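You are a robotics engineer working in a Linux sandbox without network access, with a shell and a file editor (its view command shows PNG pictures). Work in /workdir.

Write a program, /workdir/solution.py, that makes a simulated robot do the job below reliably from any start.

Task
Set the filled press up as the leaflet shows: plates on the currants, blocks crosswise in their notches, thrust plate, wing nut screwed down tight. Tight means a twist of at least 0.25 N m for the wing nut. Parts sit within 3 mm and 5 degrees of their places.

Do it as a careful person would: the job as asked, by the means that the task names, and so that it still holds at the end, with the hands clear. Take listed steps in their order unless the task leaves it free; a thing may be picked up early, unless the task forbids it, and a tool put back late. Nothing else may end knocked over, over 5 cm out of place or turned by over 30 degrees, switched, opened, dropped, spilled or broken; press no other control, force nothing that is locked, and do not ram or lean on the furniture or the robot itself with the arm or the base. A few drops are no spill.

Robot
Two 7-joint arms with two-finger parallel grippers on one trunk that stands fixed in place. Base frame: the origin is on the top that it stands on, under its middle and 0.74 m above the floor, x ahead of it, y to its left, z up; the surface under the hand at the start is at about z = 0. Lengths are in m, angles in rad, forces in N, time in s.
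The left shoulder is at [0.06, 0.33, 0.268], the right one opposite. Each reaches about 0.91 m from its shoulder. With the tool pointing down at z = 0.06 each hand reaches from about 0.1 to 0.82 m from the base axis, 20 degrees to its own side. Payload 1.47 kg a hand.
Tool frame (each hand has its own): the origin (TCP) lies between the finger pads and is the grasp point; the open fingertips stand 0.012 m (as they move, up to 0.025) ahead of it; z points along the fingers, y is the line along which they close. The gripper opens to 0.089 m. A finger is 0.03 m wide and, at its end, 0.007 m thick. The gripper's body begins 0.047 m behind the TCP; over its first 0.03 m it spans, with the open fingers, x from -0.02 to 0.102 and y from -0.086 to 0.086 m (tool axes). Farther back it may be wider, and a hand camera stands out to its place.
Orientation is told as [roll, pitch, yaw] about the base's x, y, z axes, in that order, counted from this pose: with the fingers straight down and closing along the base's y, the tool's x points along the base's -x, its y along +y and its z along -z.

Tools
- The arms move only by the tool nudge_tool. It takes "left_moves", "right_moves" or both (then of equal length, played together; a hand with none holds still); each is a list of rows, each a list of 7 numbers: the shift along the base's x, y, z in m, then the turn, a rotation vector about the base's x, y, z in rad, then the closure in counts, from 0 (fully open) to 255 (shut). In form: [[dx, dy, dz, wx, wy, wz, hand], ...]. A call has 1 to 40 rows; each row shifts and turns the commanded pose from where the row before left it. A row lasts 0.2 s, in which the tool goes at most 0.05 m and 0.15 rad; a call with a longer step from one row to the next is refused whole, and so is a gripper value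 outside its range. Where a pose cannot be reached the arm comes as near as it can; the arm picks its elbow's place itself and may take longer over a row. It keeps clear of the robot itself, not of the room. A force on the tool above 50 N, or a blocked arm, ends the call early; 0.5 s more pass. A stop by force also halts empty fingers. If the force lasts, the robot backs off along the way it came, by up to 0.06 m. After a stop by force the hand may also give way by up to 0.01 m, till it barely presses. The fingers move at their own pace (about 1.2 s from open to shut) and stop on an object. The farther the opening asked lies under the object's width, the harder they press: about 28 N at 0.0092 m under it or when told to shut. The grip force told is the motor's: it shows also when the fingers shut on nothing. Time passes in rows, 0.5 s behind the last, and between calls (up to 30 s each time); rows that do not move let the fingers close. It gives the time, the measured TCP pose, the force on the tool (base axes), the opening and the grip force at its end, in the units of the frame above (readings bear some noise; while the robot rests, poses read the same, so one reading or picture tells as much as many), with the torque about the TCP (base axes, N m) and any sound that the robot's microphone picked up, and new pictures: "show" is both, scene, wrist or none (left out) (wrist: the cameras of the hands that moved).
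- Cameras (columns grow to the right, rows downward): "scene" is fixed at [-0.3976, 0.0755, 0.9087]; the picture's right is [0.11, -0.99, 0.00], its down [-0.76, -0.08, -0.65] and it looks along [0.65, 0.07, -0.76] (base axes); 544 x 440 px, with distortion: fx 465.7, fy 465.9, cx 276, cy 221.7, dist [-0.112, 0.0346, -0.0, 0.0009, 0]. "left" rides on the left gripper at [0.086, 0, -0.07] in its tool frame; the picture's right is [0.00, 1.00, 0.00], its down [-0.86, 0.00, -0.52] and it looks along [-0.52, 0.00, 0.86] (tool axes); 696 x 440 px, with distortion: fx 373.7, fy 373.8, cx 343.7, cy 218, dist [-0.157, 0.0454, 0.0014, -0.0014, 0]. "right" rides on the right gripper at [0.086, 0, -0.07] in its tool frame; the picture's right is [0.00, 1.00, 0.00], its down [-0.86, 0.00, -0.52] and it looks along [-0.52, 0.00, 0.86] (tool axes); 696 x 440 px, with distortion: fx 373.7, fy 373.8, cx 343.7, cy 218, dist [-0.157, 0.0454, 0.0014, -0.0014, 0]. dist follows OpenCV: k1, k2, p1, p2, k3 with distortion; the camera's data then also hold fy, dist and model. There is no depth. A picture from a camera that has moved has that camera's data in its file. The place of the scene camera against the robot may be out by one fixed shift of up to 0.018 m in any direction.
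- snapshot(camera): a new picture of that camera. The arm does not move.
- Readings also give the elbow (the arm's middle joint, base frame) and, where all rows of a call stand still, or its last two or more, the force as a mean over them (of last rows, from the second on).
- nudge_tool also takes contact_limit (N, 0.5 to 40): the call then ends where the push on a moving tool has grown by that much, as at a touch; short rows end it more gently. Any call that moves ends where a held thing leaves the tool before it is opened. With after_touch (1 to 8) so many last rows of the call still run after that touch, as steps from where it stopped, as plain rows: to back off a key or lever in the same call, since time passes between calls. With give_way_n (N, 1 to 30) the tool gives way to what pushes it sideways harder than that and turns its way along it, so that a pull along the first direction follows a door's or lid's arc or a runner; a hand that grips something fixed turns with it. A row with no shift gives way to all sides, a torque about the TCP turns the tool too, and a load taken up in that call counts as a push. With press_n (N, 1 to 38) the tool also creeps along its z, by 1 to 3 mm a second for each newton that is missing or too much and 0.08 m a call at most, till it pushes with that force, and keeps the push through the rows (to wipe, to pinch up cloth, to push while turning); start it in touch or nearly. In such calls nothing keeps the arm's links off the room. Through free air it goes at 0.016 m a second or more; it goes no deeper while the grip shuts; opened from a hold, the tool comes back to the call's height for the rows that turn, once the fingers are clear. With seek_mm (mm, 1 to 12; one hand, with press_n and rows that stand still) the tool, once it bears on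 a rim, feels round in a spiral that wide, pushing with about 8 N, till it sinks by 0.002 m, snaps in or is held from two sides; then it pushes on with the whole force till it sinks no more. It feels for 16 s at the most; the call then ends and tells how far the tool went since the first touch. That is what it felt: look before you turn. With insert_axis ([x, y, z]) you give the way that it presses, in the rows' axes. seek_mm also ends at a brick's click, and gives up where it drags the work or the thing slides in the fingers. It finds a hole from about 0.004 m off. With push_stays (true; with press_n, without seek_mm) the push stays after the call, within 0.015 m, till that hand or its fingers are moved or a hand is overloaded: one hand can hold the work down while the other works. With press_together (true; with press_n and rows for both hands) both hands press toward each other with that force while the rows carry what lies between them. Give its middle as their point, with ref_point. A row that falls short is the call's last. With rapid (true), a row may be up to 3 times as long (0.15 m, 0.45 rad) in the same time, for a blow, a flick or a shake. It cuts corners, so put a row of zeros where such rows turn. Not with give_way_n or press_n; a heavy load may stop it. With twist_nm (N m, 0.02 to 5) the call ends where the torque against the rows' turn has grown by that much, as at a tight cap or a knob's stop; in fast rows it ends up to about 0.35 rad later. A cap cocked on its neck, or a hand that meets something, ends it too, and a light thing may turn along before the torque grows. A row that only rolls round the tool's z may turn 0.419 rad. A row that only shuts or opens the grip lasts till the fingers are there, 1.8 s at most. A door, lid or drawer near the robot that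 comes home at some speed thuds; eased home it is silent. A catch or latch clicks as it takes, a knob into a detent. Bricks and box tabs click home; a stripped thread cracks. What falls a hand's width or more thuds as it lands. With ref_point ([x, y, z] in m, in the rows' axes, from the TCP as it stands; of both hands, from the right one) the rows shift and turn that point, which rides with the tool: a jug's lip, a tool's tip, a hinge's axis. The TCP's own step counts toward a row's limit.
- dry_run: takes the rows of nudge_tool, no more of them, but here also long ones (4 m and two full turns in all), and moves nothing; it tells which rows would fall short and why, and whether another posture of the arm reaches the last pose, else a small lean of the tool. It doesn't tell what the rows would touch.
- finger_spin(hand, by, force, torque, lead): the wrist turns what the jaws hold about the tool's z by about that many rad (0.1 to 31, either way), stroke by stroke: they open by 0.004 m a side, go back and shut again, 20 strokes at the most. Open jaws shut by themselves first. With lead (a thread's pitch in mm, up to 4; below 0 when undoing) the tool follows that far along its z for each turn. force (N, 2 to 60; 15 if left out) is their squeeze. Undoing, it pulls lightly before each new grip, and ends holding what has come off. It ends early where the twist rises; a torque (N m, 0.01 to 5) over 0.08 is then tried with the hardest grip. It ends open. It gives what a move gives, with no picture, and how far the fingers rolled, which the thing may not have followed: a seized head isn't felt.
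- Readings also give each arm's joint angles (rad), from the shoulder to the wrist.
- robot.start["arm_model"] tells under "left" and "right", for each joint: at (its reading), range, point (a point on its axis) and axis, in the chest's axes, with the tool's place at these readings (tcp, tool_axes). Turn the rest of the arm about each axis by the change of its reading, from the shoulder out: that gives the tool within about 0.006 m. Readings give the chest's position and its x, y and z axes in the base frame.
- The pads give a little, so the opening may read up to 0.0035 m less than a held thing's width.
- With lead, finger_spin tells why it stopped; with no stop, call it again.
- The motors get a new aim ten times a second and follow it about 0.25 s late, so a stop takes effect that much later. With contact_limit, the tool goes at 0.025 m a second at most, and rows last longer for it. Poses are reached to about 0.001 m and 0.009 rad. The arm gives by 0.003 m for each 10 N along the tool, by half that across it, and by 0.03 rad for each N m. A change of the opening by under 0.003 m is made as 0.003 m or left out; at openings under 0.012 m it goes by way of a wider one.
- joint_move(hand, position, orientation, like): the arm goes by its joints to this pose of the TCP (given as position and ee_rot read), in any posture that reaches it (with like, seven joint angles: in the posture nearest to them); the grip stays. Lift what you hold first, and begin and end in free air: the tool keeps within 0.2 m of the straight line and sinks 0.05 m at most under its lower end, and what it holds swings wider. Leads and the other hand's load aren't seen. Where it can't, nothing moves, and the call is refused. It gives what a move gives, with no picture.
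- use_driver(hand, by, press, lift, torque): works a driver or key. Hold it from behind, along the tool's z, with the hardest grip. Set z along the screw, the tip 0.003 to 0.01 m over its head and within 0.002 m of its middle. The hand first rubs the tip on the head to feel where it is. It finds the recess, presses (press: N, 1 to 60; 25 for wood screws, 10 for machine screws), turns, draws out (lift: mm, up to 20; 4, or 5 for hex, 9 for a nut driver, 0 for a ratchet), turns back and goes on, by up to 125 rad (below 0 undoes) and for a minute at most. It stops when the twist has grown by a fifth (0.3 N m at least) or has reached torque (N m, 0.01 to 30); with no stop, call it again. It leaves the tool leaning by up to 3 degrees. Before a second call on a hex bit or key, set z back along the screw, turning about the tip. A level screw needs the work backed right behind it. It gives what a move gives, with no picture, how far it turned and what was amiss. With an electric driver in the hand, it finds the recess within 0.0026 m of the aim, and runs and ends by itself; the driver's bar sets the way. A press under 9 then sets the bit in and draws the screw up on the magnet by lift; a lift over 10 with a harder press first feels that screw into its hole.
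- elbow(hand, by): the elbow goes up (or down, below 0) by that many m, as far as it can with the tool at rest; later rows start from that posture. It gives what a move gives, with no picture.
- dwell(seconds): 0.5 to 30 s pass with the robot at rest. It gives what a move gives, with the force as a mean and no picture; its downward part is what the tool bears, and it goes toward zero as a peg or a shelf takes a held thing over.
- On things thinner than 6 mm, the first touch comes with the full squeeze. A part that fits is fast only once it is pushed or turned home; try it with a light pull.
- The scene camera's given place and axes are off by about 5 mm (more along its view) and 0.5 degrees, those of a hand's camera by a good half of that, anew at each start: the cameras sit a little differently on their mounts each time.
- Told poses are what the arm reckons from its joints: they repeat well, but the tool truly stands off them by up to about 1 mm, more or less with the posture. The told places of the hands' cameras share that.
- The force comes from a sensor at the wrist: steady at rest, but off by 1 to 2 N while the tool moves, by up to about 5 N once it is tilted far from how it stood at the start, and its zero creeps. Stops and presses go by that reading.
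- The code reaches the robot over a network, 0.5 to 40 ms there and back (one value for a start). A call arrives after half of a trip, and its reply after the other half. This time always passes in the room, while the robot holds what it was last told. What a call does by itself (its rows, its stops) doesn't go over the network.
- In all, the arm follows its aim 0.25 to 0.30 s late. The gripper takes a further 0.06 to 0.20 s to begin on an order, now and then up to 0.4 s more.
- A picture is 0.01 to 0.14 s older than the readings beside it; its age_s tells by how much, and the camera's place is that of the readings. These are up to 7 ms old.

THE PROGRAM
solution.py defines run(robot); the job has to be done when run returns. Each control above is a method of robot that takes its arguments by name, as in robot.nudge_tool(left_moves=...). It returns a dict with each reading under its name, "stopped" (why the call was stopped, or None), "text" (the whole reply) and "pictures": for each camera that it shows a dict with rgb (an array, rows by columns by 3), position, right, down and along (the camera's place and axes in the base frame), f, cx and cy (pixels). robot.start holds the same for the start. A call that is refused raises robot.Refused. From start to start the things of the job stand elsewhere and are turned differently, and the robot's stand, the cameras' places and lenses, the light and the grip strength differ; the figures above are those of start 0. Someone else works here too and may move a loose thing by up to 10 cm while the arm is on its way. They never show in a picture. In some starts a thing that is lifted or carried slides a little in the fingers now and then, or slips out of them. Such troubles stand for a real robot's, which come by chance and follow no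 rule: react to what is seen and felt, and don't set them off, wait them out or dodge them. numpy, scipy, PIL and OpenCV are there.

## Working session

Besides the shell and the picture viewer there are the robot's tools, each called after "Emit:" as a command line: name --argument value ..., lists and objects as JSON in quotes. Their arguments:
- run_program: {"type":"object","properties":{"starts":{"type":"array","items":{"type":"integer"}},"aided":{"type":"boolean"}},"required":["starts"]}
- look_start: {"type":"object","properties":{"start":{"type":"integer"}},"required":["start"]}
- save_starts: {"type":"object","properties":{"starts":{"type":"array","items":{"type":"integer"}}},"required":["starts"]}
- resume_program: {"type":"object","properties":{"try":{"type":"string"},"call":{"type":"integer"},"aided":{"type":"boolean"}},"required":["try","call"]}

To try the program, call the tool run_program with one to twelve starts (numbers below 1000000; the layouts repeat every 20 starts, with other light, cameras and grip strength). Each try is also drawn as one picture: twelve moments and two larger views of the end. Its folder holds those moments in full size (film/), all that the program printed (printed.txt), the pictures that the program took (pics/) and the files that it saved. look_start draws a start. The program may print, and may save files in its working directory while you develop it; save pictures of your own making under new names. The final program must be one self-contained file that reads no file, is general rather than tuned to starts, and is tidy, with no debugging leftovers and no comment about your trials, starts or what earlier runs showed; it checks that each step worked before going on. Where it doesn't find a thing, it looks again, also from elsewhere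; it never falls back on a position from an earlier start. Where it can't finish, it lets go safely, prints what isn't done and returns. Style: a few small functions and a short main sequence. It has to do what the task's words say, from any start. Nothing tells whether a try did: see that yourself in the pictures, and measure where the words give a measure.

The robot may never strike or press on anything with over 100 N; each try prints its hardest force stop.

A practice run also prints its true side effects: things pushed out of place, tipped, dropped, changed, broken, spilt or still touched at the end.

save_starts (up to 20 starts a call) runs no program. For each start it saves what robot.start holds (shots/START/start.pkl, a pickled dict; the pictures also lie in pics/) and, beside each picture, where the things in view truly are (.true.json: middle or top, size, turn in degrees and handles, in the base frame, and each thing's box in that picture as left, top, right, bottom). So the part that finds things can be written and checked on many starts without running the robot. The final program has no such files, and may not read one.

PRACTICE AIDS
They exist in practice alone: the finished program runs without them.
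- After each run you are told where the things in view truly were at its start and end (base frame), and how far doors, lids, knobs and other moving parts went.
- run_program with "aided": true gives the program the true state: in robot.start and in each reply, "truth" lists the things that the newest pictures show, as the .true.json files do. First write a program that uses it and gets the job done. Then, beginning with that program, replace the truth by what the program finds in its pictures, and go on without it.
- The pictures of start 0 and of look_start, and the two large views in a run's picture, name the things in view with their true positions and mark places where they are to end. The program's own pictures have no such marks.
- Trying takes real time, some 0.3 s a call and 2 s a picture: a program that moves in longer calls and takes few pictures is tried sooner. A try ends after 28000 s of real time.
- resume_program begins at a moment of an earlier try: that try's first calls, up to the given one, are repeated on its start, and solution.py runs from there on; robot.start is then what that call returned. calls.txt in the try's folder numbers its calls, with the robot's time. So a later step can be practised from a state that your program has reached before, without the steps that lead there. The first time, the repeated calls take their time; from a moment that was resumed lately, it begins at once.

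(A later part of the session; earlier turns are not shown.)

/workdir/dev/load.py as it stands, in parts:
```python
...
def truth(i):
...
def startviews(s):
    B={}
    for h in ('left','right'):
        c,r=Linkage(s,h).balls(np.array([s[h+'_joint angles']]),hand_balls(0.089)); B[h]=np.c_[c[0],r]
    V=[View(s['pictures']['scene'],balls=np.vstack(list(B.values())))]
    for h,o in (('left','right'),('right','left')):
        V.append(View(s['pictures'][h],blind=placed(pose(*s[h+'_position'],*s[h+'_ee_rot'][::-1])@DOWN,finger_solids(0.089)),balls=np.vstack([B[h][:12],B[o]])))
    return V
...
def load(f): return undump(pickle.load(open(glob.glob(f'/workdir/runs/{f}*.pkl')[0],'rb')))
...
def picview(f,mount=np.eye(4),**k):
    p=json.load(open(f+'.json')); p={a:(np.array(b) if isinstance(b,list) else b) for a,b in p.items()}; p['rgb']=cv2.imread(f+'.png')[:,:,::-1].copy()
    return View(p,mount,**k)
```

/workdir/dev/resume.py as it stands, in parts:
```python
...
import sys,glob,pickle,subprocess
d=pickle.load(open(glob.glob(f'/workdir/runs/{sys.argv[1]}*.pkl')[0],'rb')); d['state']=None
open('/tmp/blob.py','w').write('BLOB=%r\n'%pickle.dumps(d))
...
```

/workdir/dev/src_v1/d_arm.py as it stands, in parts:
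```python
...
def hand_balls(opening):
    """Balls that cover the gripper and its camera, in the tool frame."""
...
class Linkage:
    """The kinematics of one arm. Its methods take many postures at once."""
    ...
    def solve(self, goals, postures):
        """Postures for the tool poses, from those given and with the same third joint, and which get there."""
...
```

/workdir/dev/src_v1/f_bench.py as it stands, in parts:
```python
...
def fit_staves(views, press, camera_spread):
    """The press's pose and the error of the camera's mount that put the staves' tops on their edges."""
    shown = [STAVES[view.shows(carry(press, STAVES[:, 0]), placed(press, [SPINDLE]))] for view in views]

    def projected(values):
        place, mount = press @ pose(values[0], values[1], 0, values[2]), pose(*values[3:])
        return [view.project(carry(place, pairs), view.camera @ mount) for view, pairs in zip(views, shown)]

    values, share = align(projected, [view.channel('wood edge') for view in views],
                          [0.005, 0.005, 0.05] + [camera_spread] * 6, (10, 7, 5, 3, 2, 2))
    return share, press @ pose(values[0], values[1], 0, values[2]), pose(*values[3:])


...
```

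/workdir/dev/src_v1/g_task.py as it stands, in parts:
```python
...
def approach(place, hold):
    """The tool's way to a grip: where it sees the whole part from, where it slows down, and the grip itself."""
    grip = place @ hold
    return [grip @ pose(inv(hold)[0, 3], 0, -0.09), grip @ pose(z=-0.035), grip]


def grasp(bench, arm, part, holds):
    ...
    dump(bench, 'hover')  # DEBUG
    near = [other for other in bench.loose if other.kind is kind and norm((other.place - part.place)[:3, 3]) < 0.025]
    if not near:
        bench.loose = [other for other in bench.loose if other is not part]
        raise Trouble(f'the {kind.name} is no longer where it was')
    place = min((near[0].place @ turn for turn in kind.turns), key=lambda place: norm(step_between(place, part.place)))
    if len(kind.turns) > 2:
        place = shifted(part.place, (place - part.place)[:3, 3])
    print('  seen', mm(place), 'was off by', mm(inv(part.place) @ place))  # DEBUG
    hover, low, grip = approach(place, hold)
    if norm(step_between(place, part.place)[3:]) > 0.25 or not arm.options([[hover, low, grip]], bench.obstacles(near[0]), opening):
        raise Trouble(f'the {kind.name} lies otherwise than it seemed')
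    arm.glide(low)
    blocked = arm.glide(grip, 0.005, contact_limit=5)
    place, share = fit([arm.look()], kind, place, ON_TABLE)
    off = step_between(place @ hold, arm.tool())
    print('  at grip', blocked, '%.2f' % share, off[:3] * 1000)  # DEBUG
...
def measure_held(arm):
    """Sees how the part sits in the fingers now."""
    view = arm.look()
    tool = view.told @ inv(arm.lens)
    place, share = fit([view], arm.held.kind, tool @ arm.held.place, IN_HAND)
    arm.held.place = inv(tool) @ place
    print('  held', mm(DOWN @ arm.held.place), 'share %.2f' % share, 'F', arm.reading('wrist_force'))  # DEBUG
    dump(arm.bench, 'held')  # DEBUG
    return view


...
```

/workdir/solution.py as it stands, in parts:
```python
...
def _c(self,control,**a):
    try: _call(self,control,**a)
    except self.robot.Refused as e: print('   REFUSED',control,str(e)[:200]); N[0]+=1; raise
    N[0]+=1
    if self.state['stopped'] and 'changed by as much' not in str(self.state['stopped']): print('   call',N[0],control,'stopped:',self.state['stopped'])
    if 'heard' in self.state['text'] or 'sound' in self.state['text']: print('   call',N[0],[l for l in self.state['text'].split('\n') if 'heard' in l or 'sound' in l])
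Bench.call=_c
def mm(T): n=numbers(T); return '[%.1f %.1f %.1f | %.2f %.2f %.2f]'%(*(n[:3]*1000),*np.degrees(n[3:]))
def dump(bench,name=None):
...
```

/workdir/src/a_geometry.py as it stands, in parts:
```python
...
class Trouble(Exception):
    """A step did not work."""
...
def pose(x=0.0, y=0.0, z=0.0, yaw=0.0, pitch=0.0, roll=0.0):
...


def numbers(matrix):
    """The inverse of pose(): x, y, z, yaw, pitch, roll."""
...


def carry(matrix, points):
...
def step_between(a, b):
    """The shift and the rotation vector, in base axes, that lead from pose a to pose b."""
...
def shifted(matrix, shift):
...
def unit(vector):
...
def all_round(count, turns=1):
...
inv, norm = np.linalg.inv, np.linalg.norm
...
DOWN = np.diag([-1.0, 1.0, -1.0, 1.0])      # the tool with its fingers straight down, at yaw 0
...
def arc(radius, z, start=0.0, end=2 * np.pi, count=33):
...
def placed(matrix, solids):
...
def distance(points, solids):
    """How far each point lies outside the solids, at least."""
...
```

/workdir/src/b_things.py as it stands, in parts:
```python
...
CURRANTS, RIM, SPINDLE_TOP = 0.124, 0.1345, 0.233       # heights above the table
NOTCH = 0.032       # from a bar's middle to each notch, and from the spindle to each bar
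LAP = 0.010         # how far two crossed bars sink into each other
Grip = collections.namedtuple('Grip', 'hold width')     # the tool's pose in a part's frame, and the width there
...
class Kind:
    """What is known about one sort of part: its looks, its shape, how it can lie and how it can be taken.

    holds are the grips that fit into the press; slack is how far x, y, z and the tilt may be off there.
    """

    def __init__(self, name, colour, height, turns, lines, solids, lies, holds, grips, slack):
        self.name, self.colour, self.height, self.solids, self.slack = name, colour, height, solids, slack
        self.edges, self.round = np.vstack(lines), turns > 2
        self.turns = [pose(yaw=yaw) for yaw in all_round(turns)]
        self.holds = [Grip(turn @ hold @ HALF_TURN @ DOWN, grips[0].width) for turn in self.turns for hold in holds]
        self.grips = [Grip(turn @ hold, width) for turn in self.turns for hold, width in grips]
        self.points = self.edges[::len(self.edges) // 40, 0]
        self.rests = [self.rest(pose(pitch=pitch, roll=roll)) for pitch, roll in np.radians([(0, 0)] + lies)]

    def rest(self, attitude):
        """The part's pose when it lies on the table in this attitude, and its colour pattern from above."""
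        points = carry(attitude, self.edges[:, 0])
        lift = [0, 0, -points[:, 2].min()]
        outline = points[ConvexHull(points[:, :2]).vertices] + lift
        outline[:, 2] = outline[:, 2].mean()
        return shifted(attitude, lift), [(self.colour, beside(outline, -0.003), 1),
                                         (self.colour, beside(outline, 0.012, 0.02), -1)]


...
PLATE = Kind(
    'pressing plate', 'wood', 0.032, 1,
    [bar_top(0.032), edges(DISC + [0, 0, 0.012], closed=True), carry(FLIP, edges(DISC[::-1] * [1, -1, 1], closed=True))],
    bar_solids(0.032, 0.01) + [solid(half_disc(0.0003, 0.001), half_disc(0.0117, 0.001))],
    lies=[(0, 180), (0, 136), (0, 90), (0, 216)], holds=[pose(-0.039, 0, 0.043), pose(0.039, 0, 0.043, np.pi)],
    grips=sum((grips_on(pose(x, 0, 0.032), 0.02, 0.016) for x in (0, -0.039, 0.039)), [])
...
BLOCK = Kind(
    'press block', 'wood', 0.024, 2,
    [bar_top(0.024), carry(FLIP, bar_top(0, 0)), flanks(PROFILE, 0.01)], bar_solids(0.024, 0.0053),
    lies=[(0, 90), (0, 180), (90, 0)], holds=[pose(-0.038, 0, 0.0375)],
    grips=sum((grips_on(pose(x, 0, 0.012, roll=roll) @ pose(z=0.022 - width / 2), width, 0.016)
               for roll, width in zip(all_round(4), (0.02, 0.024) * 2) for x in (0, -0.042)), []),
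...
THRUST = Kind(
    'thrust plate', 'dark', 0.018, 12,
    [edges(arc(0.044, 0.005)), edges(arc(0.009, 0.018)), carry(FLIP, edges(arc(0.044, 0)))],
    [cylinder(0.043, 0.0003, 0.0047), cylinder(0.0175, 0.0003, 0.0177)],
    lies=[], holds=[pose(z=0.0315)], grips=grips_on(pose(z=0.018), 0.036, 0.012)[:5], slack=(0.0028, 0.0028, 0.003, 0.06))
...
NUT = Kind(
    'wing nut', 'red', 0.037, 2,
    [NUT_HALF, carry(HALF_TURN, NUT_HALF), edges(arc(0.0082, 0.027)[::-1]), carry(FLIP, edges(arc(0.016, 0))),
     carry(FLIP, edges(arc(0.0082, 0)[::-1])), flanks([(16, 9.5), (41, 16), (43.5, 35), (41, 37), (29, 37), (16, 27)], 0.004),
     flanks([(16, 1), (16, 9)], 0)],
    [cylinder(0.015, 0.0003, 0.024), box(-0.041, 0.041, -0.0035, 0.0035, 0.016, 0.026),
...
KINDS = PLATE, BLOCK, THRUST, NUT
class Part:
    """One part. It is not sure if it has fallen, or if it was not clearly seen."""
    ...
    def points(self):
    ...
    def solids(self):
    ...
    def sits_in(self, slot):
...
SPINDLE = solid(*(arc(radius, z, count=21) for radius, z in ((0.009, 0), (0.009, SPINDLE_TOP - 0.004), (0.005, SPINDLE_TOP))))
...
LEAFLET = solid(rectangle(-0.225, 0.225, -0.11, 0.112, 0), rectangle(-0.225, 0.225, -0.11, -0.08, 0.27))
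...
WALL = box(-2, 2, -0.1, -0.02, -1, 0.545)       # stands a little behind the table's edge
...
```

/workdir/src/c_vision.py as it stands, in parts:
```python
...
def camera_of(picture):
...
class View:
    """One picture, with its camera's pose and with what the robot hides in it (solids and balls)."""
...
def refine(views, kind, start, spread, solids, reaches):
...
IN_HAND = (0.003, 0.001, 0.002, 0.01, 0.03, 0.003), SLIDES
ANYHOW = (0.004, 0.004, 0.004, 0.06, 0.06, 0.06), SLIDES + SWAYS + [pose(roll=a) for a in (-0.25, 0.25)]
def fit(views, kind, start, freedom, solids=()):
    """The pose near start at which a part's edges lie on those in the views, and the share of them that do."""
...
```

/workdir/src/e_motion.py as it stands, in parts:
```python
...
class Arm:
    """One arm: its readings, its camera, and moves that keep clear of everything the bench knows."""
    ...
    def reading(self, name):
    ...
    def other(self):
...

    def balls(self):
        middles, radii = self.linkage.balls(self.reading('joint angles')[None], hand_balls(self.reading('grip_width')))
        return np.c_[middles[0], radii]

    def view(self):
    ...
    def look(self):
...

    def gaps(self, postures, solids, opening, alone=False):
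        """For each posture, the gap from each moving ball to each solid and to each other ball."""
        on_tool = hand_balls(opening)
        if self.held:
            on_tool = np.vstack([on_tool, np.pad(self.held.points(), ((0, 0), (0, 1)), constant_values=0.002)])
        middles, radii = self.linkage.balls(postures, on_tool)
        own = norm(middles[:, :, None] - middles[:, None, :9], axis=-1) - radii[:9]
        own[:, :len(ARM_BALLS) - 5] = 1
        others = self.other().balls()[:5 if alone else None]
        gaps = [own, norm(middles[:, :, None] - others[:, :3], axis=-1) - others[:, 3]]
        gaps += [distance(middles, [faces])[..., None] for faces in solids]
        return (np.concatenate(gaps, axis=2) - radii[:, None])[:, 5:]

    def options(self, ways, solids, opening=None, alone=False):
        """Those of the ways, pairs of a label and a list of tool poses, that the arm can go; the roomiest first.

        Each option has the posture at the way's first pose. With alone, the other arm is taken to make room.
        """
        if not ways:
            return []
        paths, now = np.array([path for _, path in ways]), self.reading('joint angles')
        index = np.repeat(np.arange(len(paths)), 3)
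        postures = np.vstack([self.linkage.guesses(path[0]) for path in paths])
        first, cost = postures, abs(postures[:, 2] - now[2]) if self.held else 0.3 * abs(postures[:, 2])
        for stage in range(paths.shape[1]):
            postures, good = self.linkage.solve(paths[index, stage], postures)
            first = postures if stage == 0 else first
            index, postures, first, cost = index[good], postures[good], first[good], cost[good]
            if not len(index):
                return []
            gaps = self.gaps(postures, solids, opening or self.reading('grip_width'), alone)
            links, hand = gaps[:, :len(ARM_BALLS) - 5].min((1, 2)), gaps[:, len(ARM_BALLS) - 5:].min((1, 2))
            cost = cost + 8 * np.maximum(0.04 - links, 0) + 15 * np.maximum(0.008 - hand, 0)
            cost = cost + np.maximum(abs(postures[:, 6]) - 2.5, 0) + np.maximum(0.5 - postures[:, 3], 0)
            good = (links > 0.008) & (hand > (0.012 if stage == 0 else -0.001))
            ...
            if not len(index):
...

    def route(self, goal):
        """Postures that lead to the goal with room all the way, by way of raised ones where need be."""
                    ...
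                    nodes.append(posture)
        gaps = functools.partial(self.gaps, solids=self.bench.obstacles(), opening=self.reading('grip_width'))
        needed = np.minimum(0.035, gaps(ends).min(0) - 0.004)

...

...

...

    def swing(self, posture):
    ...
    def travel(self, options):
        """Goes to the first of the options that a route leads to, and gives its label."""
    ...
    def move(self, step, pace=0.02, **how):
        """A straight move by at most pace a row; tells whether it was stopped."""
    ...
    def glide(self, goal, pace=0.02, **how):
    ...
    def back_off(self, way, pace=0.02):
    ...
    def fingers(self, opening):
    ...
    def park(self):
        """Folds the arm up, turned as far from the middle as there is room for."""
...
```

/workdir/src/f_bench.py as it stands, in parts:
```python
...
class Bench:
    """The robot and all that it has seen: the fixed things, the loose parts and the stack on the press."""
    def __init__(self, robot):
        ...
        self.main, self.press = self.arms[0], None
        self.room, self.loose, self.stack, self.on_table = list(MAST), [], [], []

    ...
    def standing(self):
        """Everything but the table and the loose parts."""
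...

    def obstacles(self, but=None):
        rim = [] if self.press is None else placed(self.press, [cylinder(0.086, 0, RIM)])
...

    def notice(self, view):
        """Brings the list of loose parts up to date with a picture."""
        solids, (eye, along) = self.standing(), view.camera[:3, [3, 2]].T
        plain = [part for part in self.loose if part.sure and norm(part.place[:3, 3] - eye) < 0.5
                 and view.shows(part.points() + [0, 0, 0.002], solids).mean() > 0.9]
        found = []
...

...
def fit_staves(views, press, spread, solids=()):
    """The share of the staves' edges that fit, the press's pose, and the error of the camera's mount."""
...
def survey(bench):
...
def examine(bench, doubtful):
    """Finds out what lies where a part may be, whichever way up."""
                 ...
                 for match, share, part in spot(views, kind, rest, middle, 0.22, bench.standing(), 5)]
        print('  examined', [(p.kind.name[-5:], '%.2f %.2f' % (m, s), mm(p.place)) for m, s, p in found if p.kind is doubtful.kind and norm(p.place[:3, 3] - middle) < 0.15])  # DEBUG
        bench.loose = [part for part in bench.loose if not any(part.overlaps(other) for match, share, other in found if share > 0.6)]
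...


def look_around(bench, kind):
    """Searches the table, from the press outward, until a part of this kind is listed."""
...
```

```bash
cd /workdir && python3 - <<'EOF'
import re
p='src/e_motion.py'; s=open(p).read()
s=s.replace('''    def balls(self):
        middles, radii = self.linkage.balls(self.reading('joint angles')[None], hand_balls(self.reading('grip_width')))
        return np.c_[middles[0], radii]
''','''    def on_tool(self, opening=None):
        """Balls that cover the hand and what it holds; with an opening given, the empty hand."""
        hand = hand_balls(opening or self.reading('grip_width'))
        if opening or not self.held:
            return hand
        return np.vstack([hand, np.pad(self.held.points(), ((0, 0), (0, 1)), constant_values=0.002)])

    def balls(self):
        middles, radii = self.linkage.balls(self.reading('joint angles')[None], self.on_tool())
        return np.c_[middles[0], radii]
''')
s=s.replace('''    def gaps(self, postures, solids, opening, alone=False):
        """For each posture, the gap from each moving ball to each solid and to each other ball."""
        on_tool = hand_balls(opening)
        if self.held:
            on_tool = np.vstack([on_tool, np.pad(self.held.points(), ((0, 0), (0, 1)), constant_values=0.002)])
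        middles, radii = self.linkage.balls(postures, on_tool)
''','''    def gaps(self, postures, solids, opening=None, alone=False):
        """For each posture, the gap from each moving ball to each solid and to each other ball."""
        middles, radii = self.linkage.balls(postures, self.on_tool(opening))
''')
s=s.replace("gaps = self.gaps(postures, solids, opening or self.reading('grip_width'), alone)","gaps = self.gaps(postures, solids, opening, alone)")
s=s.replace("gaps = functools.partial(self.gaps, solids=self.bench.obstacles(), opening=self.reading('grip_width'))","gaps = functools.partial(self.gaps, solids=self.bench.obstacles())")
open(p,'w').write(s)

p='src/f_bench.py'; s=open(p).read()
s=s.replace('''    def notice(self, view):
        """Brings the list of loose parts up to date with a picture."""
        solids, (eye, along) = self.standing(), view.camera[:3, [3, 2]].T
        plain = [part for part in self.loose if part.sure and norm(part.place[:3, 3] - eye) < 0.5
''','''    def notice(self, view, wanted=None):
        """Brings the list of loose parts up to date with a picture, which has to show the wanted part."""
        solids, (eye, along) = self.standing(), view.camera[:3, [3, 2]].T
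        plain = [part for part in self.loose if part is wanted or part.sure and norm(part.place[:3, 3] - eye) < 0.5
''')
s=s.replace('''    def obstacles(self, but=None):''','''    def on_press(self, part):
        x, y, z = carry(inv(self.press), part.points().mean(0))
        return np.hypot(x, y) < 0.11 and z > 0.1

    def obstacles(self, but=None):''')
s=s.replace('''        print('  examined',''','''        place, share = fit(views, doubtful.kind, doubtful.place, ANYHOW, bench.standing())
        found.append((1, share, Part(doubtful.kind, place)))
        print('  examined',''')
open(p,'w').write(s)
EOF
mv src/g_task.py dev/g_task_old.py
cat > src/g_handling.py <<'EOF'


# ---------------------------------------------------------------- moving parts

def opening_for(grip):
    return min(grip.width + 0.02, 0.089)


def approach(place, grip):
    """The tool's way to a grip: where it sees the whole part from, where it slows down, and the grip itself."""
    tool = place @ grip.hold
    return [tool @ pose(inv(grip.hold)[0, 3], 0, -0.09), tool @ pose(z=-0.035), tool]


def ways_to_take(arm, choices, solids, alone=True):
    """The arm's options among pairs of a part's place and a grip; those with the fingers down come first."""
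    options = [option._replace(cost=option.cost + (place @ grip.hold)[2, 2] + 1)
               for opening in {opening_for(grip) for _, grip in choices}
               for option in arm.options([(choice, approach(*choice)) for choice in choices if opening_for(choice[1]) == opening],
                                         solids, opening, alone) for place, grip in [option.label]]
    return sorted(options, key=lambda option: option.cost)


def ways_to(bench, arm, part, grips, alone=True):
    choices = [(part.place, grip) for grip in grips if (part.place @ grip.hold)[2, 2] < -0.3]
    return ways_to_take(arm, choices, bench.obstacles(part), alone)


def release(arm):
    arm.held = None
    arm.fingers(min(arm.held_width + 0.012, 0.089))
    arm.back_off(0.03, 0.01)
    arm.back_off(0.07)


def close_on(arm, kind, place, grip):
    """Goes the rest of an approach and shuts the fingers; backs off if the part is not between them."""
    hover, low, tool = approach(place, grip)
    arm.held_width = grip.width
    arm.fingers(opening_for(grip))
    blocked = arm.glide(low) or arm.glide(tool, 0.005, contact_limit=5)
    if not blocked:
        arm.fingers(0)
    print('  closed', blocked, arm.reading('grip_width'), grip.width)  # DEBUG
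    if blocked or abs(arm.reading('grip_width') - grip.width) > 0.005:
        release(arm)
        raise Trouble(f'the {kind.name} was not between the fingers')
    arm.held = Part(kind, max((inv(grip.hold) @ turn for turn in kind.turns), key=lambda held: held[1, 1]))
    arm.held_width = arm.reading('grip_width')


def measure_held(arm, solids=()):
    """Sees how the part sits in the fingers now."""
    view, part = arm.look(), arm.held
    place, share = fit([view], part.kind, arm.tool() @ part.place, IN_HAND if abs(part.place[1, 1]) > 0.95 else ANYHOW, solids)
    print('  held', mm(DOWN @ inv(arm.tool()) @ place), 'share %.2f' % share)  # DEBUG
    dump(arm.bench, 'held')  # DEBUG
    part.sure = share > 0.4
    if not part.sure:
        raise Trouble(f'the {part.kind.name} cannot be made out in the fingers')
    part.place = inv(arm.tool()) @ place
    return view


def grasp(bench, arm, part, grips):
    """Takes a loose part with one of the grips, and lifts it."""
    arm.other().park()
    arm.fingers(0.05)
    expected, grip = arm.travel(ways_to(bench, arm, part, grips, alone=False))
    dump(bench, 'hover', arm.look())  # DEBUG
    bench.notice(arm.look(), part)
    print('  seen', part in bench.loose, mm(part.place), 'was off by', mm(inv(expected) @ part.place))  # DEBUG
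    part.sure = False
    if part not in bench.loose:
        bench.loose.append(part)
        raise Trouble(f'the {part.kind.name} is no longer where it was')
    if norm(step_between(expected, part.place) * [10, 10, 10, 1, 1, 1]) > 0.3 or not ways_to(bench, arm, part, [grip]):
        part.sure = True
        raise Trouble(f'the {part.kind.name} lies otherwise than it seemed')
    close_on(arm, part.kind, part.place, grip)
    bench.loose.remove(part)
    if bench.on_press(part):
        arm.move([0, 0, SPINDLE_TOP + 0.02 - part.place[2, 3]], 0.005, contact_limit=10)
    else:
        arm.back_off(0.035, 0.01)
    measure_held(arm)


def free_places(bench, kind):
    """Places on the bare table, among those where things have stood, from which the main hand can take a part."""
    spots = carry(bench.press, np.vstack([arc(radius, 0.02, count=25)[1:] for radius in (0.21, 0.27, 0.33, 0.39)]))
    fence = ConvexHull(bench.on_table).equations
    room = np.minimum(distance(spots, bench.obstacles()[1:]), 0.07 - (spots[:, :2] @ fence[:, :2].T + fence[:, 2]).max(1))
    for arm in bench.arms:
        room = np.minimum(room, norm((spots - arm.linkage.shoulder)[:, :2], axis=1) - 0.12)
    choices = [(pose(x, y, 0, yaw), kind.holds[0]) for x, y, _ in spots[room > min(0.085, np.sort(room)[-6])] for yaw in all_round(6)]
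    return list({id(option.label): option.label[0] for option in ways_to_take(bench.main, choices, bench.obstacles())}.values())


def put_aside(bench, arm):
    """Sets the held part down on the table within the main hand's reach, upright if the grip allows it."""
    arm.other().park()
    part, places = arm.held, free_places(bench, arm.held.kind)
    for attitude, _ in part.kind.rests:
        tools = [place @ turn @ attitude @ inv(part.place) for place in places for turn in part.kind.turns[:2]]
        options = arm.options([(tool, [shifted(tool, [0, 0, rise]) for rise in (0.06, 0.004)]) for tool in tools], bench.obstacles())
        if options:
            break
    arm.glide(shifted(arm.travel(options), [0, 0, 0.06]))
    with contextlib.suppress(Trouble):
        measure_held(arm)
    if arm.held:
        arm.move([0, 0, -0.08], 0.002, contact_limit=3)
        part.place, part.sure = arm.tool() @ part.place, False
        bench.loose.append(part)
        release(arm)
        part.place, share = fit([arm.look()], part.kind, part.place, ANYHOW)
        part.sure = share > 0.55
        print('  put aside', mm(part.place), '%.2f' % share)  # DEBUG


def fit_together(one, other):
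    """Whether a hand can come to the other grip while the one is held."""
    balls, coming = hand_balls(one.width + 0.012), hand_balls(opening_for(other))
    gaps = norm(carry(one.hold, balls[:, :3])[:, None] - carry(other.hold, coming[:, :3]), axis=-1)
    return (gaps - balls[:, 3:] - coming[:, 3]).min() > 0.002 and one.hold[:3, 2] @ other.hold[:3, 2] < 0.4


def meetings(giver, grip):
    """Places in the air for the held part at which each hand comes from its own side."""
    ends = np.array([arm.linkage.shoulder for arm in (giver, giver.other())])
    across = unit(ends[1] - ends[0])
    facing = Rotation.align_vectors([across], [unit(giver.held.place[2, :3] - grip.hold[:3, 2])])[0]
    for x, y, z, roll in itertools.product((0.22, 0.34), (-0.1, 0, 0.1), (0, 0.1), all_round(8)):
        place = pose(*ends.mean(0) + [x, y, z])
        place[:3, :3] = (Rotation.from_rotvec(roll * across) * facing).as_matrix()
        yield place, grip


def hand_over(bench, giver):
    """Passes the held part to the other hand, which takes it by its upper side."""
    taker, part = giver.other(), giver.held
    grips = [grip for grip in part.kind.tops if fit_together(Grip(inv(part.place), giver.held_width), grip)]
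    taking = ways_to_take(taker, [choice for grip in grips for choice in meetings(giver, grip)], bench.obstacles())
    giving = giver.options([(option.cost, [option.label[0] @ inv(part.place)]) for option in taking[:300]], bench.obstacles())
    taker.fingers(0.05)
    for option in sorted(giving, key=lambda option: option.cost + option.label)[:18:3]:
        if giver.route(option.posture):
            giver.travel([option])
            measure_held(giver)
            options = ways_to_take(taker, [(giver.tool() @ part.place, grip) for grip in grips], bench.obstacles(), alone=False)
            if any(taker.route(option.posture) for option in options[:6]):
                grip = taker.travel(options)[1]
                measure_held(giver)
                dump(bench, 'meet', taker.look())  # DEBUG
                close_on(taker, part.kind, giver.tool() @ part.place, grip)
                release(giver)
                measure_held(taker)
                return
    raise Trouble(f'the hands find no way to turn the {part.kind.name} over')


def bring_near(bench, parts):
    """Sets one of the parts upright within the main hand's reach; one that lies tipped over goes by both hands."""
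    for tipped in (False, True):
        choices = []
        for arm, part in itertools.product(bench.arms, parts):
            tops = part.kind.tops
            grips = [grip for grip in part.kind.grips if any(fit_together(grip, top) for top in tops)] if tipped else tops
            choices += [(option.cost, arm, part, grips) for option in ways_to(bench, arm, part, grips)[:1]]
        if choices:
            _, arm, part, grips = min(choices, key=lambda choice: choice[0])
            print('BRING', arm.hand, part.kind.name, 'tipped' * tipped, mm(part.place), N)  # DEBUG
            grasp(bench, arm, part, grips)
            if tipped:
                hand_over(bench, arm)
            return put_aside(bench, arm.other() if tipped else arm)
    parts[0].sure = False
    raise Trouble(f'neither hand can take the {parts[0].kind.name} as it lies')
EOF
cat > src/h_task.py <<'EOF'


# ---------------------------------------------------------------- the job

STROKE, PLAY = np.pi, 0.6       # how far one stroke turns the nut, and how far the fingers turn before they meet its wings
TWIST = 0.55                    # N m, with some to spare


def attempt(bench, what, step, *arguments):
    """Repeats a step until it reports success, putting right what went wrong in between."""
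    for _ in range(16):
        try:
            for arm in bench.arms:
                if arm.held:
                    put_aside(bench, arm)
            for part in [part for part in bench.loose if not part.sure]:
                if part in bench.loose:
                    examine(bench, part)
            if step(bench, *arguments):
                return
        except (Trouble, bench.robot.Refused) as trouble:
            print(f'Trying again: {trouble}.')
            dump(bench, 'trouble')  # DEBUG
    raise Trouble(what)


def take(bench, kind):
    """Gets a part of this kind into the main hand; tells whether it has, or has only had to prepare for it."""
    if not any(part.kind is kind for part in bench.loose):
        look_around(bench, kind)
    parts = list(filter(bench.on_press, bench.loose)) or [part for part in bench.loose if part.kind is kind]
    choices = [(option.cost, part) for part in parts if part.kind is kind
               for option in ways_to(bench, bench.main, part, kind.holds)[:1]]
    print('TAKE', kind.name, N, len(parts), len(choices))  # DEBUG
    if choices:
        grasp(bench, bench.main, min(choices, key=lambda choice: choice[0])[1], kind.holds)
    else:
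        bring_near(bench, parts)
    return bool(choices)


def drift(bench, view, solids):
    """How the press seems displaced in a close picture: the error of the arm's reckoning in this posture."""
    stack = [faces for part in bench.stack for faces in part.solids()]
    share, press, _ = fit_staves([view], bench.press, [0.001, 0.001, 0.001, 0.003] + [1e-6] * 6, stack + solids)
    print('  drift %.2f' % share, mm(inv(bench.press) @ press))  # DEBUG
    return press @ inv(bench.press) if share > 0.5 and norm((press - bench.press)[:3, 3]) < 0.003 else pose()


def lower_onto(bench, slots, turns=(0,)):
    """Brings the held part over one of the slots and lowers it till it touches; the tool keeps room for the turns."""
    arm, part = bench.main, bench.main.held
    ways = [(slot, [shifted(slot, [0, 0, SPINDLE_TOP + 0.025 - slot[2, 3]]) @ inv(part.place)]
             + [slot @ pose(yaw=turn) @ inv(part.place) for turn in turns]) for slot in slots]
    slot = arm.travel(arm.options(ways, bench.room))
    measure_held(arm)
    above = 0.02 if part.kind.colour == 'wood' else SPINDLE_TOP + 0.008 - slot[2, 3]
    arm.glide(slot @ pose(0, 0.012 * (part.kind is PLATE), above) @ inv(part.place), 0.01)
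    view = measure_held(arm, placed(bench.press, [SPINDLE]))
    seen = drift(bench, view, placed(arm.tool(), part.solids())) @ slot
    arm.glide(seen @ pose(z=above) @ inv(part.place), 0.004, contact_limit=4)
    touched = arm.move([0, 0, -above - 0.008], 0.001, contact_limit=3)
    print('  down', touched, mm(inv(seen) @ arm.tool() @ part.place), arm.reading('wrist_force'), arm.reading('torque'), N)  # DEBUG
    return slot


def leave_on_press(bench):
    """Lets go of the held part, and sees where it has come to rest."""
    arm, part = bench.main, bench.main.held
    part.place, part.sure = arm.tool() @ part.place, False
    bench.loose.append(part)
    release(arm)
    view = arm.look()
    place, share = fit([view], part.kind, part.place, ANYHOW, bench.standing()[len(bench.room):][:1])
    part.place, part.sure = inv(drift(bench, view, placed(place, part.kind.solids))) @ place, share > 0.45
    print('  lies', mm(inv(bench.press) @ part.place), 'share %.2f' % share, mm(part.place))  # DEBUG
    dump(bench, 'placed')  # DEBUG


def fill(bench, kind, slots):
    """Puts one more part into a slot; tells whether all slots were already filled."""
    for part in [part for part in bench.loose if part.kind is kind and any(map(part.sits_in, slots))]:
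        bench.loose.remove(part)
        bench.stack.append(part)
    empty = [slot for slot in slots if not any(part.sits_in(slot) for part in bench.stack if part.kind is kind)]
    if empty and take(bench, kind):
        lower_onto(bench, [slot @ turn for slot in empty for turn in kind.turns])
        leave_on_press(bench)
    return not empty


def turn_nut(bench, angle, step, **how):
    """Turns the hand clockwise about the spindle; tells whether it was stopped."""
    arm, count = bench.main, int(abs(angle) / step) + 1
    return arm.rows([[0, 0, 0, 0, 0, -angle / count]] * count, **how)


def start_nut(bench):
    """Sets the nut on the spindle and turns it in; tells whether the thread has taken it."""
    if not take(bench, NUT):
        return False
    arm = bench.main
    lower_onto(bench, [bench.press @ pose(z=SPINDLE_TOP - 0.004, yaw=yaw) for yaw in all_round(24)], np.linspace(0, -STROKE - PLAY, 4))
    axis = ((arm.tool() @ arm.held.place) - arm.tool())[:3, 3] * [1, 1, 0]
    jammed = turn_nut(bench, STROKE, 0.135, press_n=4, ref_point=axis.tolist(), twist_nm=0.15)
    print('  turned in', jammed, mm(inv(bench.press) @ arm.tool() @ arm.held.place), arm.reading('torque'), N)  # DEBUG
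    if jammed:
        turn_nut(bench, -STROKE, 0.135, ref_point=axis.tolist())
    before = arm.tool()
    caught = arm.move([0, 0, 0.006], 0.0005, contact_limit=7)
    print('  caught', caught, mm(inv(bench.press) @ arm.tool() @ arm.held.place), arm.reading('wrist_force'), N)  # DEBUG
    if not caught:
        arm.move([0, 0, 0.03], 0.01)
        raise Trouble('the thread did not take the wing nut')
    arm.glide(before, 0.002)
    leave_on_press(bench)
    bench.stack.append(bench.loose.pop())
    return True


def see_nut(bench):
    """Finds the nut on the spindle, however far it has been turned."""
    view, nut = bench.main.look(), bench.stack[-1]
    starts = [bench.press @ pose(z=z, yaw=yaw) for yaw in all_round(12, 2) for z in SPINDLE_TOP - np.array([0.006, 0.016])]
    spindle = placed(bench.press, [SPINDLE])
    start = max((refine([view], NUT, start, ANYHOW[0], spindle, (9, 5, 3, 2)) for start in starts), key=lambda fitted: fitted[1])[0]
    place, share = fit([view], NUT, start, ANYHOW, spindle)
    print('  nut', mm(inv(bench.press) @ place), '%.2f' % share, N)  # DEBUG
    dump(bench, 'nut')  # DEBUG
    if share < 0.4 or norm((place - bench.press)[:2, 3]) > 0.005:
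        raise Trouble('the wing nut is not to be seen on the spindle')
    nut.place = place
    return nut


def screw_down(bench, seat):
    """Drives the nut's wings round with the open fingers, stroke by stroke, until it is tight on its seat."""
    arm, over = bench.main, [0, 0, 0.05]
    yaw = numbers(see_nut(bench).place)[3] - 0.36
    tools = [pose(*bench.press[:2, 3], seat + 0.029, yaw + half) @ DOWN for half in (0, np.pi)]
    arm.fingers(0.056)
    tool = arm.travel(arm.options([(tool, [shifted(tool, over)] + [tool @ pose(yaw=turn) for turn in np.linspace(0, STROKE + PLAY, 4)])
                                   for tool in tools], bench.room))
    for _ in range(20):
        arm.glide(shifted(tool, over))
        if arm.glide(tool, 0.005, contact_limit=5):
            arm.back_off(0.08)
            raise Trouble('the fingers came down on the wing nut')
        if turn_nut(bench, STROKE + PLAY, 0.145, twist_nm=0.25):
            break
        turn_nut(bench, -PLAY, 0.31)
        arm.move(over)
        turn_nut(bench, -STROKE, 0.4)
    slack = arm.reading('torque')[2]
    for _ in range(24):
        arm.rows([[0, 0, 0, 0, 0, -0.025]] * 2 + [np.zeros(6)] * 2)
        twist = arm.reading('torque')[2]
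        if twist > TWIST:
            break
    print('  twist', slack, twist, _, N)  # DEBUG
    turn_nut(bench, -0.4, 0.1)
    arm.back_off(0.08)
    return twist > TWIST and abs(see_nut(bench).place[2, 3] - seat) < 0.003


def build(bench):
    def pair(level, yaw):
        return [bench.press @ pose(z=level, yaw=yaw + half) @ pose(y=NOTCH) for half in (0, np.pi)]

    attempt(bench, 'the plates, the blocks, the thrust plate and the wing nut are not in place', fill, PLATE, pair(CURRANTS, 0))
    level = np.mean([part.place[2, 3] for part in bench.stack]) + PLATE.height
    for layer in (1, 2, 3):
        attempt(bench, f'the blocks from layer {layer} up, the thrust plate and the wing nut are not in place',
                fill, BLOCK, pair(level - LAP, layer * np.pi / 2))
        level += BLOCK.height - LAP
    attempt(bench, 'the thrust plate and the wing nut are not in place', fill, THRUST, [bench.press @ pose(z=level)])
    attempt(bench, 'the wing nut is not on the spindle', start_nut)
    attempt(bench, 'the wing nut is not tight', screw_down, level + THRUST.height)


def withdraw(bench):
    """Sets down what the hands still hold, and takes them away from the work."""
    for arm in bench.arms:
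        with contextlib.suppress(Trouble, bench.robot.Refused):
            if arm.held:
                put_aside(bench, arm)
            arm.park()


def run(robot):
    bench = Bench(robot)
    try:
        survey(bench)
        build(bench)
        print('The press is set up and the wing nut is tight.')
    except (Trouble, robot.Refused) as trouble:
        print(f'Not done: {trouble}.')
    withdraw(bench)
EOF
python3 - <<'EOF'
p='/workdir/src/b_things.py'; s=open(p).read()
s=s.replace('''        self.points = self.edges''','''        self.tops = [grip for grip in self.grips if grip.hold[2, 2] < -0.5]
        self.points = self.edges''')
s=s.replace("holds are the grips that fit into the press; slack is how far x, y, z and the tilt may be off there.","holds are the grips that fit into the press, tops those from its upper side; slack is how far x, y, z\n    and the tilt may be off in the press.")
open(p,'w').write(s)
EOF
cat > dev/debug.py <<'EOF'
import pickle,builtins,time as _time,os as _os
np.set_printoptions(precision=4,suppress=True,linewidth=200)
LOUD=('Trying','Not done','The press','SLIP','BRING')
OFFLINE=_os.path.exists('/workdir/dev/load.py') and 'mont' in globals()
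def print(*a):
    if OFFLINE: return builtins.print(*a)
    with open('log.txt','a') as f: builtins.print(*a,file=f)
    if str(a[0]).startswith(LOUD): builtins.print(N[0],str(' '.join(map(str,a)))[:110])
_call=Bench.call; N=[0]
def _c(self,control,**a):
    N[0]+=1
    try: return _call(self,control,**a)
    except self.robot.Refused as e: print('   REFUSED',control,str(e)[:200]); raise
    finally:
        st=self.state.get('stopped')
        if st and 'changed by as much' not in str(st): print('   call',N[0],control,'stopped:',str(st)[:150])
        t=[l for l in self.state.get('text','').split('\n') if ('heard' in l or 'sound' in l)]
        if t and not OFFLINE: print('   call',N[0],t)
Bench.call=_c
def mm(T): n=numbers(T); return '[%.1f %.1f %.1f | %.2f %.2f %.2f]'%(*(n[:3]*1000),*np.degrees(n[3:]))
def _p(p): return p and (KINDS.index(p.kind),p.place,p.sure)
def _u(t): return t and Part(KINDS[t[0]],t[1],t[2])
def dump(bench,name=None,views=()):
    if OFFLINE: return
    views=[views] if isinstance(views,View) else views
    d=dict(press=bench.press,room=bench.room,on_table=bench.on_table,loose=list(map(_p,bench.loose)),stack=list(map(_p,bench.stack)),main=bench.arms.index(bench.main),
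      arms=[(a.closure,_p(a.held),a.held_width,a.parked,a.lens,vars(a.linkage)) for a in bench.arms],state=bench.state,n=N[0],
      views=[(v.picture,v.camera,v.blind,v.free) for v in views])
    pickle.dump(d,open(f'{N[0]:04d}_{name}.pkl','wb'))
def undump(d,robot=None):
    b=Bench.__new__(Bench); b.robot=robot; b.state=robot.start if robot else d['state']; b.press,b.room,b.on_table=d['press'],d['room'],d['on_table']
    b.loose=list(map(_u,d['loose'])); b.stack=list(map(_u,d['stack'])); b.arms=[]
    for h,(c,held,w,pk,l,v) in zip(('left','right'),d['arms']):
        a=Arm.__new__(Arm); a.bench,a.hand,a.closure,a.held,a.held_width,a.parked,a.lens=b,h,c,_u(held),w,pk,l; a.linkage=Linkage.__new__(Linkage); vars(a.linkage).update(v); b.arms.append(a)
    b.main=b.arms[d['main']]; N[0]=d['n']; b.views=[]
    for pic_,cam,blind,free in d.get('views') or []:
        v=View(pic_,cam,blind); v.free=free; b.views.append(v)
    return b
EOF
python3 - <<'EOF'
p='/workdir/dev/load.py'; s=open(p).read()
s=s.replace("V=[View(s['pictures']['scene'],balls","V=[View(s['pictures']['scene'],camera_of(s['pictures']['scene']),balls").replace("V.append(View(s['pictures'][h],blind","V.append(View(s['pictures'][h],camera_of(s['pictures'][h]),blind").replace("return View(p,mount,**k)","return View(p,camera_of(p)@mount,**k)")
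open(p,'w').write(s)
p='/workdir/dev/resume.py'; s=open(p).read()
s=s.replace("d['state']=None","d['state']=None; d['views']=None"); open(p,'w').write(s)
p='/workdir/src/g_handling.py'; s=open(p).read()
s=s.replace("""    dump(bench, 'hover', arm.look())  # DEBUG
    bench.notice(arm.look(), part)
""","""    bench.notice(arm.look(), part)
    dump(bench, 'hover')  # DEBUG
""").replace("                dump(bench, 'meet', taker.look())  # DEBUG\n","                dump(bench, 'meet')  # DEBUG\n")
open(p,'w').write(s)
EOF
cat > dev/fake.py <<'EOF'
exec(open('/workdir/dev/load.py').read())
class Fake:
    class Refused(Exception): pass
    def __init__(s,i): s.start=start(i); s.s=dict(s.start); s.s['stopped']=None; s.s['text']=''; s.n=0; s.L={h:Linkage(s.start,h) for h in ('left','right')}; s.b=None
    def joint_move(s,hand,position,orientation,like):
        s.s=dict(s.s); s.s['stopped']=None; s.s[hand+'_position']=position; s.s[hand+'_ee_rot']=orientation; s.s[hand+'_joint angles']=like; s.n+=1; return s.s
    def nudge_tool(s,left_moves=None,right_moves=None,**k):
        h='left' if left_moves else 'right'; s.s=dict(s.s); s.s['stopped']=None; T=pose(*s.s[h+'_position'],*s.s[h+'_ee_rot'][::-1])@DOWN
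        rows=left_moves or right_moves; q=[s.s[h+'_joint angles']]; arm=s.b.arms[h=='right']; tot=np.sum(rows,0)
        if k.get('contact_limit')==3: rows=rows[:-int((0.02 if rows[0][2]<-0.0015 else 0.008)/-rows[0][2])]
        if k.get('contact_limit')==7: s.s['stopped']='changed by as much'
        if k.get('twist_nm')==0.25: s.s['stopped']='changed by as much'; s.s[h+'_torque']=[0,0,1]
        for j,r in enumerate(rows):
            T[:3,3]+=r[:3]; T[:3,:3]=Rotation.from_rotvec(r[3:6]).as_matrix()@T[:3,:3]
            if j%4==3 or j==len(rows)-1: q,ok=s.L[h].solve([T],q)
        if not ok[0]: print('  !! nudge short',h,mm(T@DOWN),q[0])
        n=numbers(T@DOWN); s.s[h+'_position']=n[:3]; s.s[h+'_ee_rot']=n[3:][::-1]; s.s[h+'_joint angles']=q[0]; s.s[h+'_grip_width']=0.089*(1-r[6]/255) if r[6]<255 else arm.held_width; s.n+=1
        return s.s
import os
def world(i):
    P,L=pickle.load(open(f'/workdir/dev/world{i}.pkl','rb'))
    r=Fake(i); b=Bench(r); r.b=b; b.press=P; b.room+=placed(L,[LEAFLET])+placed(P@pose(0,0.43,0,np.pi),[WALL])
    K={k.name:k for k in KINDS}
    b.loose=[Part(K[t['name']],pose(*t['centre'][:2],0,np.radians(t['yaw']))@pose(0,-0.003*(t['name']=='pressing plate'))) for t in truth(i) if t['name'] in K]
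    b.on_table=[P[:2,3],L[:2,3]]+[a.linkage.shoulder[:2] for a in b.arms]+[p.place[:2,3] for p in b.loose]
    b.main=min(b.arms, key=lambda arm: norm(arm.linkage.shoulder - P[:3, 3]) - 0.1 * (arm.hand == 'left'))
    for a in b.arms:
        q=a.reading('joint angles'); q[6]-=2.6*np.sign(q[6]); a.swing(q)
    return r,b
def blind():
    """vision replaced by perfect knowledge"""
    g=globals()
    g['fit']=lambda views,kind,start,freedom,solids=():(start,1.0)
    g['drift']=lambda *a:pose()
    g['see_nut']=lambda b:(setattr(b.stack[-1],'place',pose(*b.press[:2,3],0.216,numbers(b.stack[-1].place)[3])),b.stack[-1])[1]
    Bench.notice=lambda *a:None
    Arm.look=lambda s:None
    def ex(b,p): p.sure=True
    g['examine']=ex
    def la(b,k): raise SystemExit('  missing in truth: '+k.name)
    g['look_around']=la
    _print=g['print']
    g['print']=lambda *a:_print(*a) if str(a[0]).startswith(('Trying','BRING','  !!','  put','Not')) else None
EOF
cat > /tmp/t.py <<'EOF'
exec(open('/workdir/dev/fake.py').read()); blind()
import builtins
for i in map(int,sys.argv[1:]):
    t=time.time(); r,b=world(i); builtins.print('== layout',i,b.main.hand,len(b.loose),mm(b.press))
    try:
        b.main.other().park(); build(b); withdraw(b)
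    except (Trouble,SystemExit) as e: builtins.print('FAIL',e)
    builtins.print('   calls',r.n,'time %.0f'%(time.time()-t),flush=True)
EOF
export OMP_NUM_THREADS=1; timeout 500 python3 /tmp/t.py 2 0
```

```text
== layout 2 left 10 [415.0 220.0 0.0 | -135.00 0.00 0.00]
Trying again: the left arm finds no clear way.Traceback (most recent call last):
  File "/tmp/t.py", line 6, in <module>
    b.main.other().park(); build(b); withdraw(b)
                           ~~~~~^^^
  File "/workdir/src/h_task.py", line 173, in build
    attempt(bench, f'the blocks from layer {layer} up, the thrust plate and the wing nut are not in place',
    ~~~~~~~^^^^^^^^^^^^^^^^^^^^^^^^^^^^^^^^^^^^^^^^^^^^^^^^^^^^^^^^^^^^^^^^^^^^^^^^^^^^^^^^^^^^^^^^^^^^^^^^
            fill, BLOCK, pair(level - LAP, layer * np.pi / 2))
            ^^^^^^^^^^^^^^^^^^^^^^^^^^^^^^^^^^^^^^^^^^^^^^^^^^
  File "/workdir/src/h_task.py", line 15, in attempt
    put_aside(bench, arm)
    ~~~~~~~~~^^^^^^^^^^^^
  File "/workdir/src/g_handling.py", line 113, in put_aside
    arm.move([0, 0, -0.08], 0.002, contact_limit=3)
    ~~~~~~~~^^^^^^^^^^^^^^^^^^^^^^^^^^^^^^^^^^^^^^^
  File "/workdir/src/e_motion.py", line 152, in move
    return self.rows([step / count] * count, **how)
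           ~~~~~~~~~^^^^^^^^^^^^^^^^^^^^^^^^^^^^^^^
  File "/workdir/src/e_motion.py", line 145, in rows
    return any(self.bench.call('nudge_tool', **{self.hand + '_moves': rows[first:first + 40]}, **how)
               for first in range(0, len(rows), 40))
  File "/workdir/src/e_motion.py", line 145, in <genexpr>
    return any(self.bench.call('nudge_tool', **{self.hand + '_moves': rows[first:first + 40]}, **how)
               ~~~~~~~~~~~~~~~^^^^^^^^^^^^^^^^^^^^^^^^^^^^^^^^^^^^^^^^^^^^^^^^^^^^^^^^^^^^^^^^^^^^^^^
  File "<string>", line 12, in _c
  File "/workdir/src/f_bench.py", line 16, in call
    self.state = getattr(self.robot, control)(**arguments)
                 ~~~~~~~~~~~~~~~~~~~~~~~~~~~~^^^^^^^^^^^^^
  File "<string>", line 16, in nudge_tool
UnboundLocalError: cannot access local variable 'ok' where it is not associated with a value
```

```bash
cd /workdir && python3 - <<'EOF'
p='dev/fake.py'; s=open(p).read()
s=s.replace("""        if k.get('contact_limit')==3: rows=rows[:-int((0.02 if rows[0][2]<-0.0015 else 0.008)/-rows[0][2])]
""","""        if k.get('contact_limit')==3:
            floor=s.floor if s.floor and rows[0][2]>-0.0015 else None
            z=(T@arm.held.place)[2,3]-floor if floor else carry(T,arm.held.points())[:,2].min()
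            if z<-tot[2]: rows=[[0,0,-z,0,0,0,rows[0][6]]]; s.s['stopped']='changed by as much'
""")
s=s.replace("s.b=None","s.b=None; s.floor=None")
s=s.replace("""    _print=g['print']""","""    _lo=lower_onto
    def lo(b,slots,*a): b.robot.floor=slots[0][2,3]; return _lo(b,slots,*a)
    g['lower_onto']=lo
    _tr=Arm.travel
    def tr(s,o):
        try: return _tr(s,o)
        except Trouble: import traceback; _print('     no way:',len(o),[f.name for f in traceback.extract_stack()[-4:-1]],mm(s.tool()@DOWN),s.reading('joint angles'),o[0].posture if o else ''); raise
    Arm.travel=tr
    _print=g['print']""")
open(p,'w').write(s)
EOF
export OMP_NUM_THREADS=1; timeout 500 python3 /tmp/t.py 2 0
```

```text
== layout 2 left 10 [415.0 220.0 0.0 | -135.00 0.00 0.00]
     no way: 6 ['fill', 'lo', 'lower_onto'] [58.1 -125.7 72.5 | 175.00 0.00 0.00] [ 1.5749  0.202   0.      2.2879 -0.      0.6517  1.4878] [ 0.3574 -0.5236  0.      2.3334  0.      1.3318  1.1429]
Trying again: the left arm finds no clear way.
  put aside [220.0 -117.7 0.0 | 180.00 0.00 0.00] 1.00
   calls 182 time 23
== layout 0 left 10 [350.0 220.0 0.0 | -135.00 0.00 0.00]
BRING left press block  [310.0 354.0 0.0 | -78.00 0.00 0.00] [247]
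  put aside [295.6 422.8 0.0 | -60.00 0.00 0.00] 1.00
BRING left press block  [141.0 192.0 0.0 | 133.00 0.00 0.00] [276]
  put aside [185.0 -65.8 0.0 | 180.00 0.00 0.00] 1.00
BRING left press block  [134.0 41.0 0.0 | 41.00 0.00 0.00] [315]
     no way: 501 ['take', 'bring_near', 'put_aside'] [145.5 51.0 68.6 | 41.00 25.78 0.00] [ 1.0754 -0.2918  0.      2.9052  0.8513  0.5994 -2.0829] [ 1.0288 -0.1505  0.      2.6922  0.8495  0.5314 -1.7956]
Trying again: the left arm finds no clear way.
     no way: 501 ['build', 'attempt', 'put_aside'] [145.5 51.0 68.6 | 41.00 25.78 0.00] [ 1.0754 -0.2918  0.      2.9052  0.8513  0.5994 -2.0829] [ 1.0288 -0.1505  0.      2.6922  0.8495  0.5314 -1.7956]
Trying again: the left arm finds no clear way.
     no way: 501 ['build', 'attempt', 'put_aside'] [145.5 51.0 68.6 | 41.00 25.78 0.00] [ 1.0754 -0.2918  0.      2.9052  0.8513  0.5994 -2.0829] [ 1.0288 -0.1505  0.      2.6922  0.8495  0.5314 -1.7956]
Trying again: the left arm finds no clear way.
     no way: 501 ['build', 'attempt', 'put_aside'] [145.5 51.0 68.6 | 41.00 25.78 0.00] [ 1.0754 -0.2918  0.      2.9052  0.8513  0.5994 -2.0829] [ 1.0288 -0.1505  0.      2.6922  0.8495  0.5314 -1.7956]
Trying again: the left arm finds no clear way.
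     no way: 501 ['build', 'attempt', 'put_aside'] [145.5 51.0 68.6 | 41.00 25.78 0.00] [ 1.0754 -0.2918  0.      2.9052  0.8513  0.5994 -2.0829] [ 1.0288 -0.1505  0.      2.6922  0.8495  0.5314 -1.7956]
Trying again: the left arm finds no clear way.
     no way: 501 ['build', 'attempt', 'put_aside'] [145.5 51.0 68.6 | 41.00 25.78 0.00] [ 1.0754 -0.2918  0.      2.9052  0.8513  0.5994 -2.0829] [ 1.0288 -0.1505  0.      2.6922  0.8495  0.5314 -1.7956]
Trying again: the left arm finds no clear way.
     no way: 501 ['build', 'attempt', 'put_aside'] [145.5 51.0 68.6 | 41.00 25.78 0.00] [ 1.0754 -0.2918  0.      2.9052  0.8513  0.5994 -2.0829] [ 1.0288 -0.1505  0.      2.6922  0.8495  0.5314 -1.7956]
Trying again: the left arm finds no clear way.
     no way: 501 ['build', 'attempt', 'put_aside'] [145.5 51.0 68.6 | 41.00 25.78 0.00] [ 1.0754 -0.2918  0.      2.9052  0.8513  0.5994 -2.0829] [ 1.0288 -0.1505  0.      2.6922  0.8495  0.5314 -1.7956]
Trying again: the left arm finds no clear way.
     no way: 501 ['build', 'attempt', 'put_aside'] [145.5 51.0 68.6 | 41.00 25.78 0.00] [ 1.0754 -0.2918  0.      2.9052  0.8513  0.5994 -2.0829] [ 1.0288 -0.1505  0.      2.6922  0.8495  0.5314 -1.7956]
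Trying again: the left arm finds no clear way.
     no way: 501 ['build', 'attempt', 'put_aside'] [145.5 51.0 68.6 | 41.00 25.78 0.00] [ 1.0754 -0.2918  0.      2.9052  0.8513  0.5994 -2.0829] [ 1.0288 -0.1505  0.      2.6922  0.8495  0.5314 -1.7956]
Trying again: the left arm finds no clear way.
     no way: 501 ['build', 'attempt', 'put_aside'] [145.5 51.0 68.6 | 41.00 25.78 0.00] [ 1.0754 -0.2918  0.      2.9052  0.8513  0.5994 -2.0829] [ 1.0288 -0.1505  0.      2.6922  0.8495  0.5314 -1.7956]
Trying again: the left arm finds no clear way.
     no way: 501 ['build', 'attempt', 'put_aside'] [145.5 51.0 68.6 | 41.00 25.78 0.00] [ 1.0754 -0.2918  0.      2.9052  0.8513  0.5994 -2.0829] [ 1.0288 -0.1505  0.      2.6922  0.8495  0.5314 -1.7956]
Trying again: the left arm finds no clear way.
     no way: 501 ['build', 'attempt', 'put_aside'] [145.5 51.0 68.6 | 41.00 25.78 0.00] [ 1.0754 -0.2918  0.      2.9052  0.8513  0.5994 -2.0829] [ 1.0288 -0.1505  0.      2.6922  0.8495  0.5314 -1.7956]
Trying again: the left arm finds no clear way.
     no way: 501 ['build', 'attempt', 'put_aside'] [145.5 51.0 68.6 | 41.00 25.78 0.00] [ 1.0754 -0.2918  0.      2.9052  0.8513  0.5994 -2.0829] [ 1.0288 -0.1505  0.      2.6922  0.8495  0.5314 -1.7956]
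Trying again: the left arm finds no clear way.
     no way: 501 ['build', 'attempt', 'put_aside'] [145.5 51.0 68.6 | 41.00 25.78 0.00] [ 1.0754 -0.2918  0.      2.9052  0.8513  0.5994 -2.0829] [ 1.0288 -0.1505  0.      2.6922  0.8495  0.5314 -1.7956]
Trying again: the left arm finds no clear way.
     no way: 501 ['build', 'attempt', 'put_aside'] [145.5 51.0 68.6 | 41.00 25.78 0.00] [ 1.0754 -0.2918  0.      2.9052  0.8513  0.5994 -2.0829] [ 1.0288 -0.1505  0.      2.6922  0.8495  0.5314 -1.7956]
Trying again: the left arm finds no clear way.
FAIL the blocks from layer 3 up, the thrust plate and the wing nut are not in place
   calls 141 time 151
```

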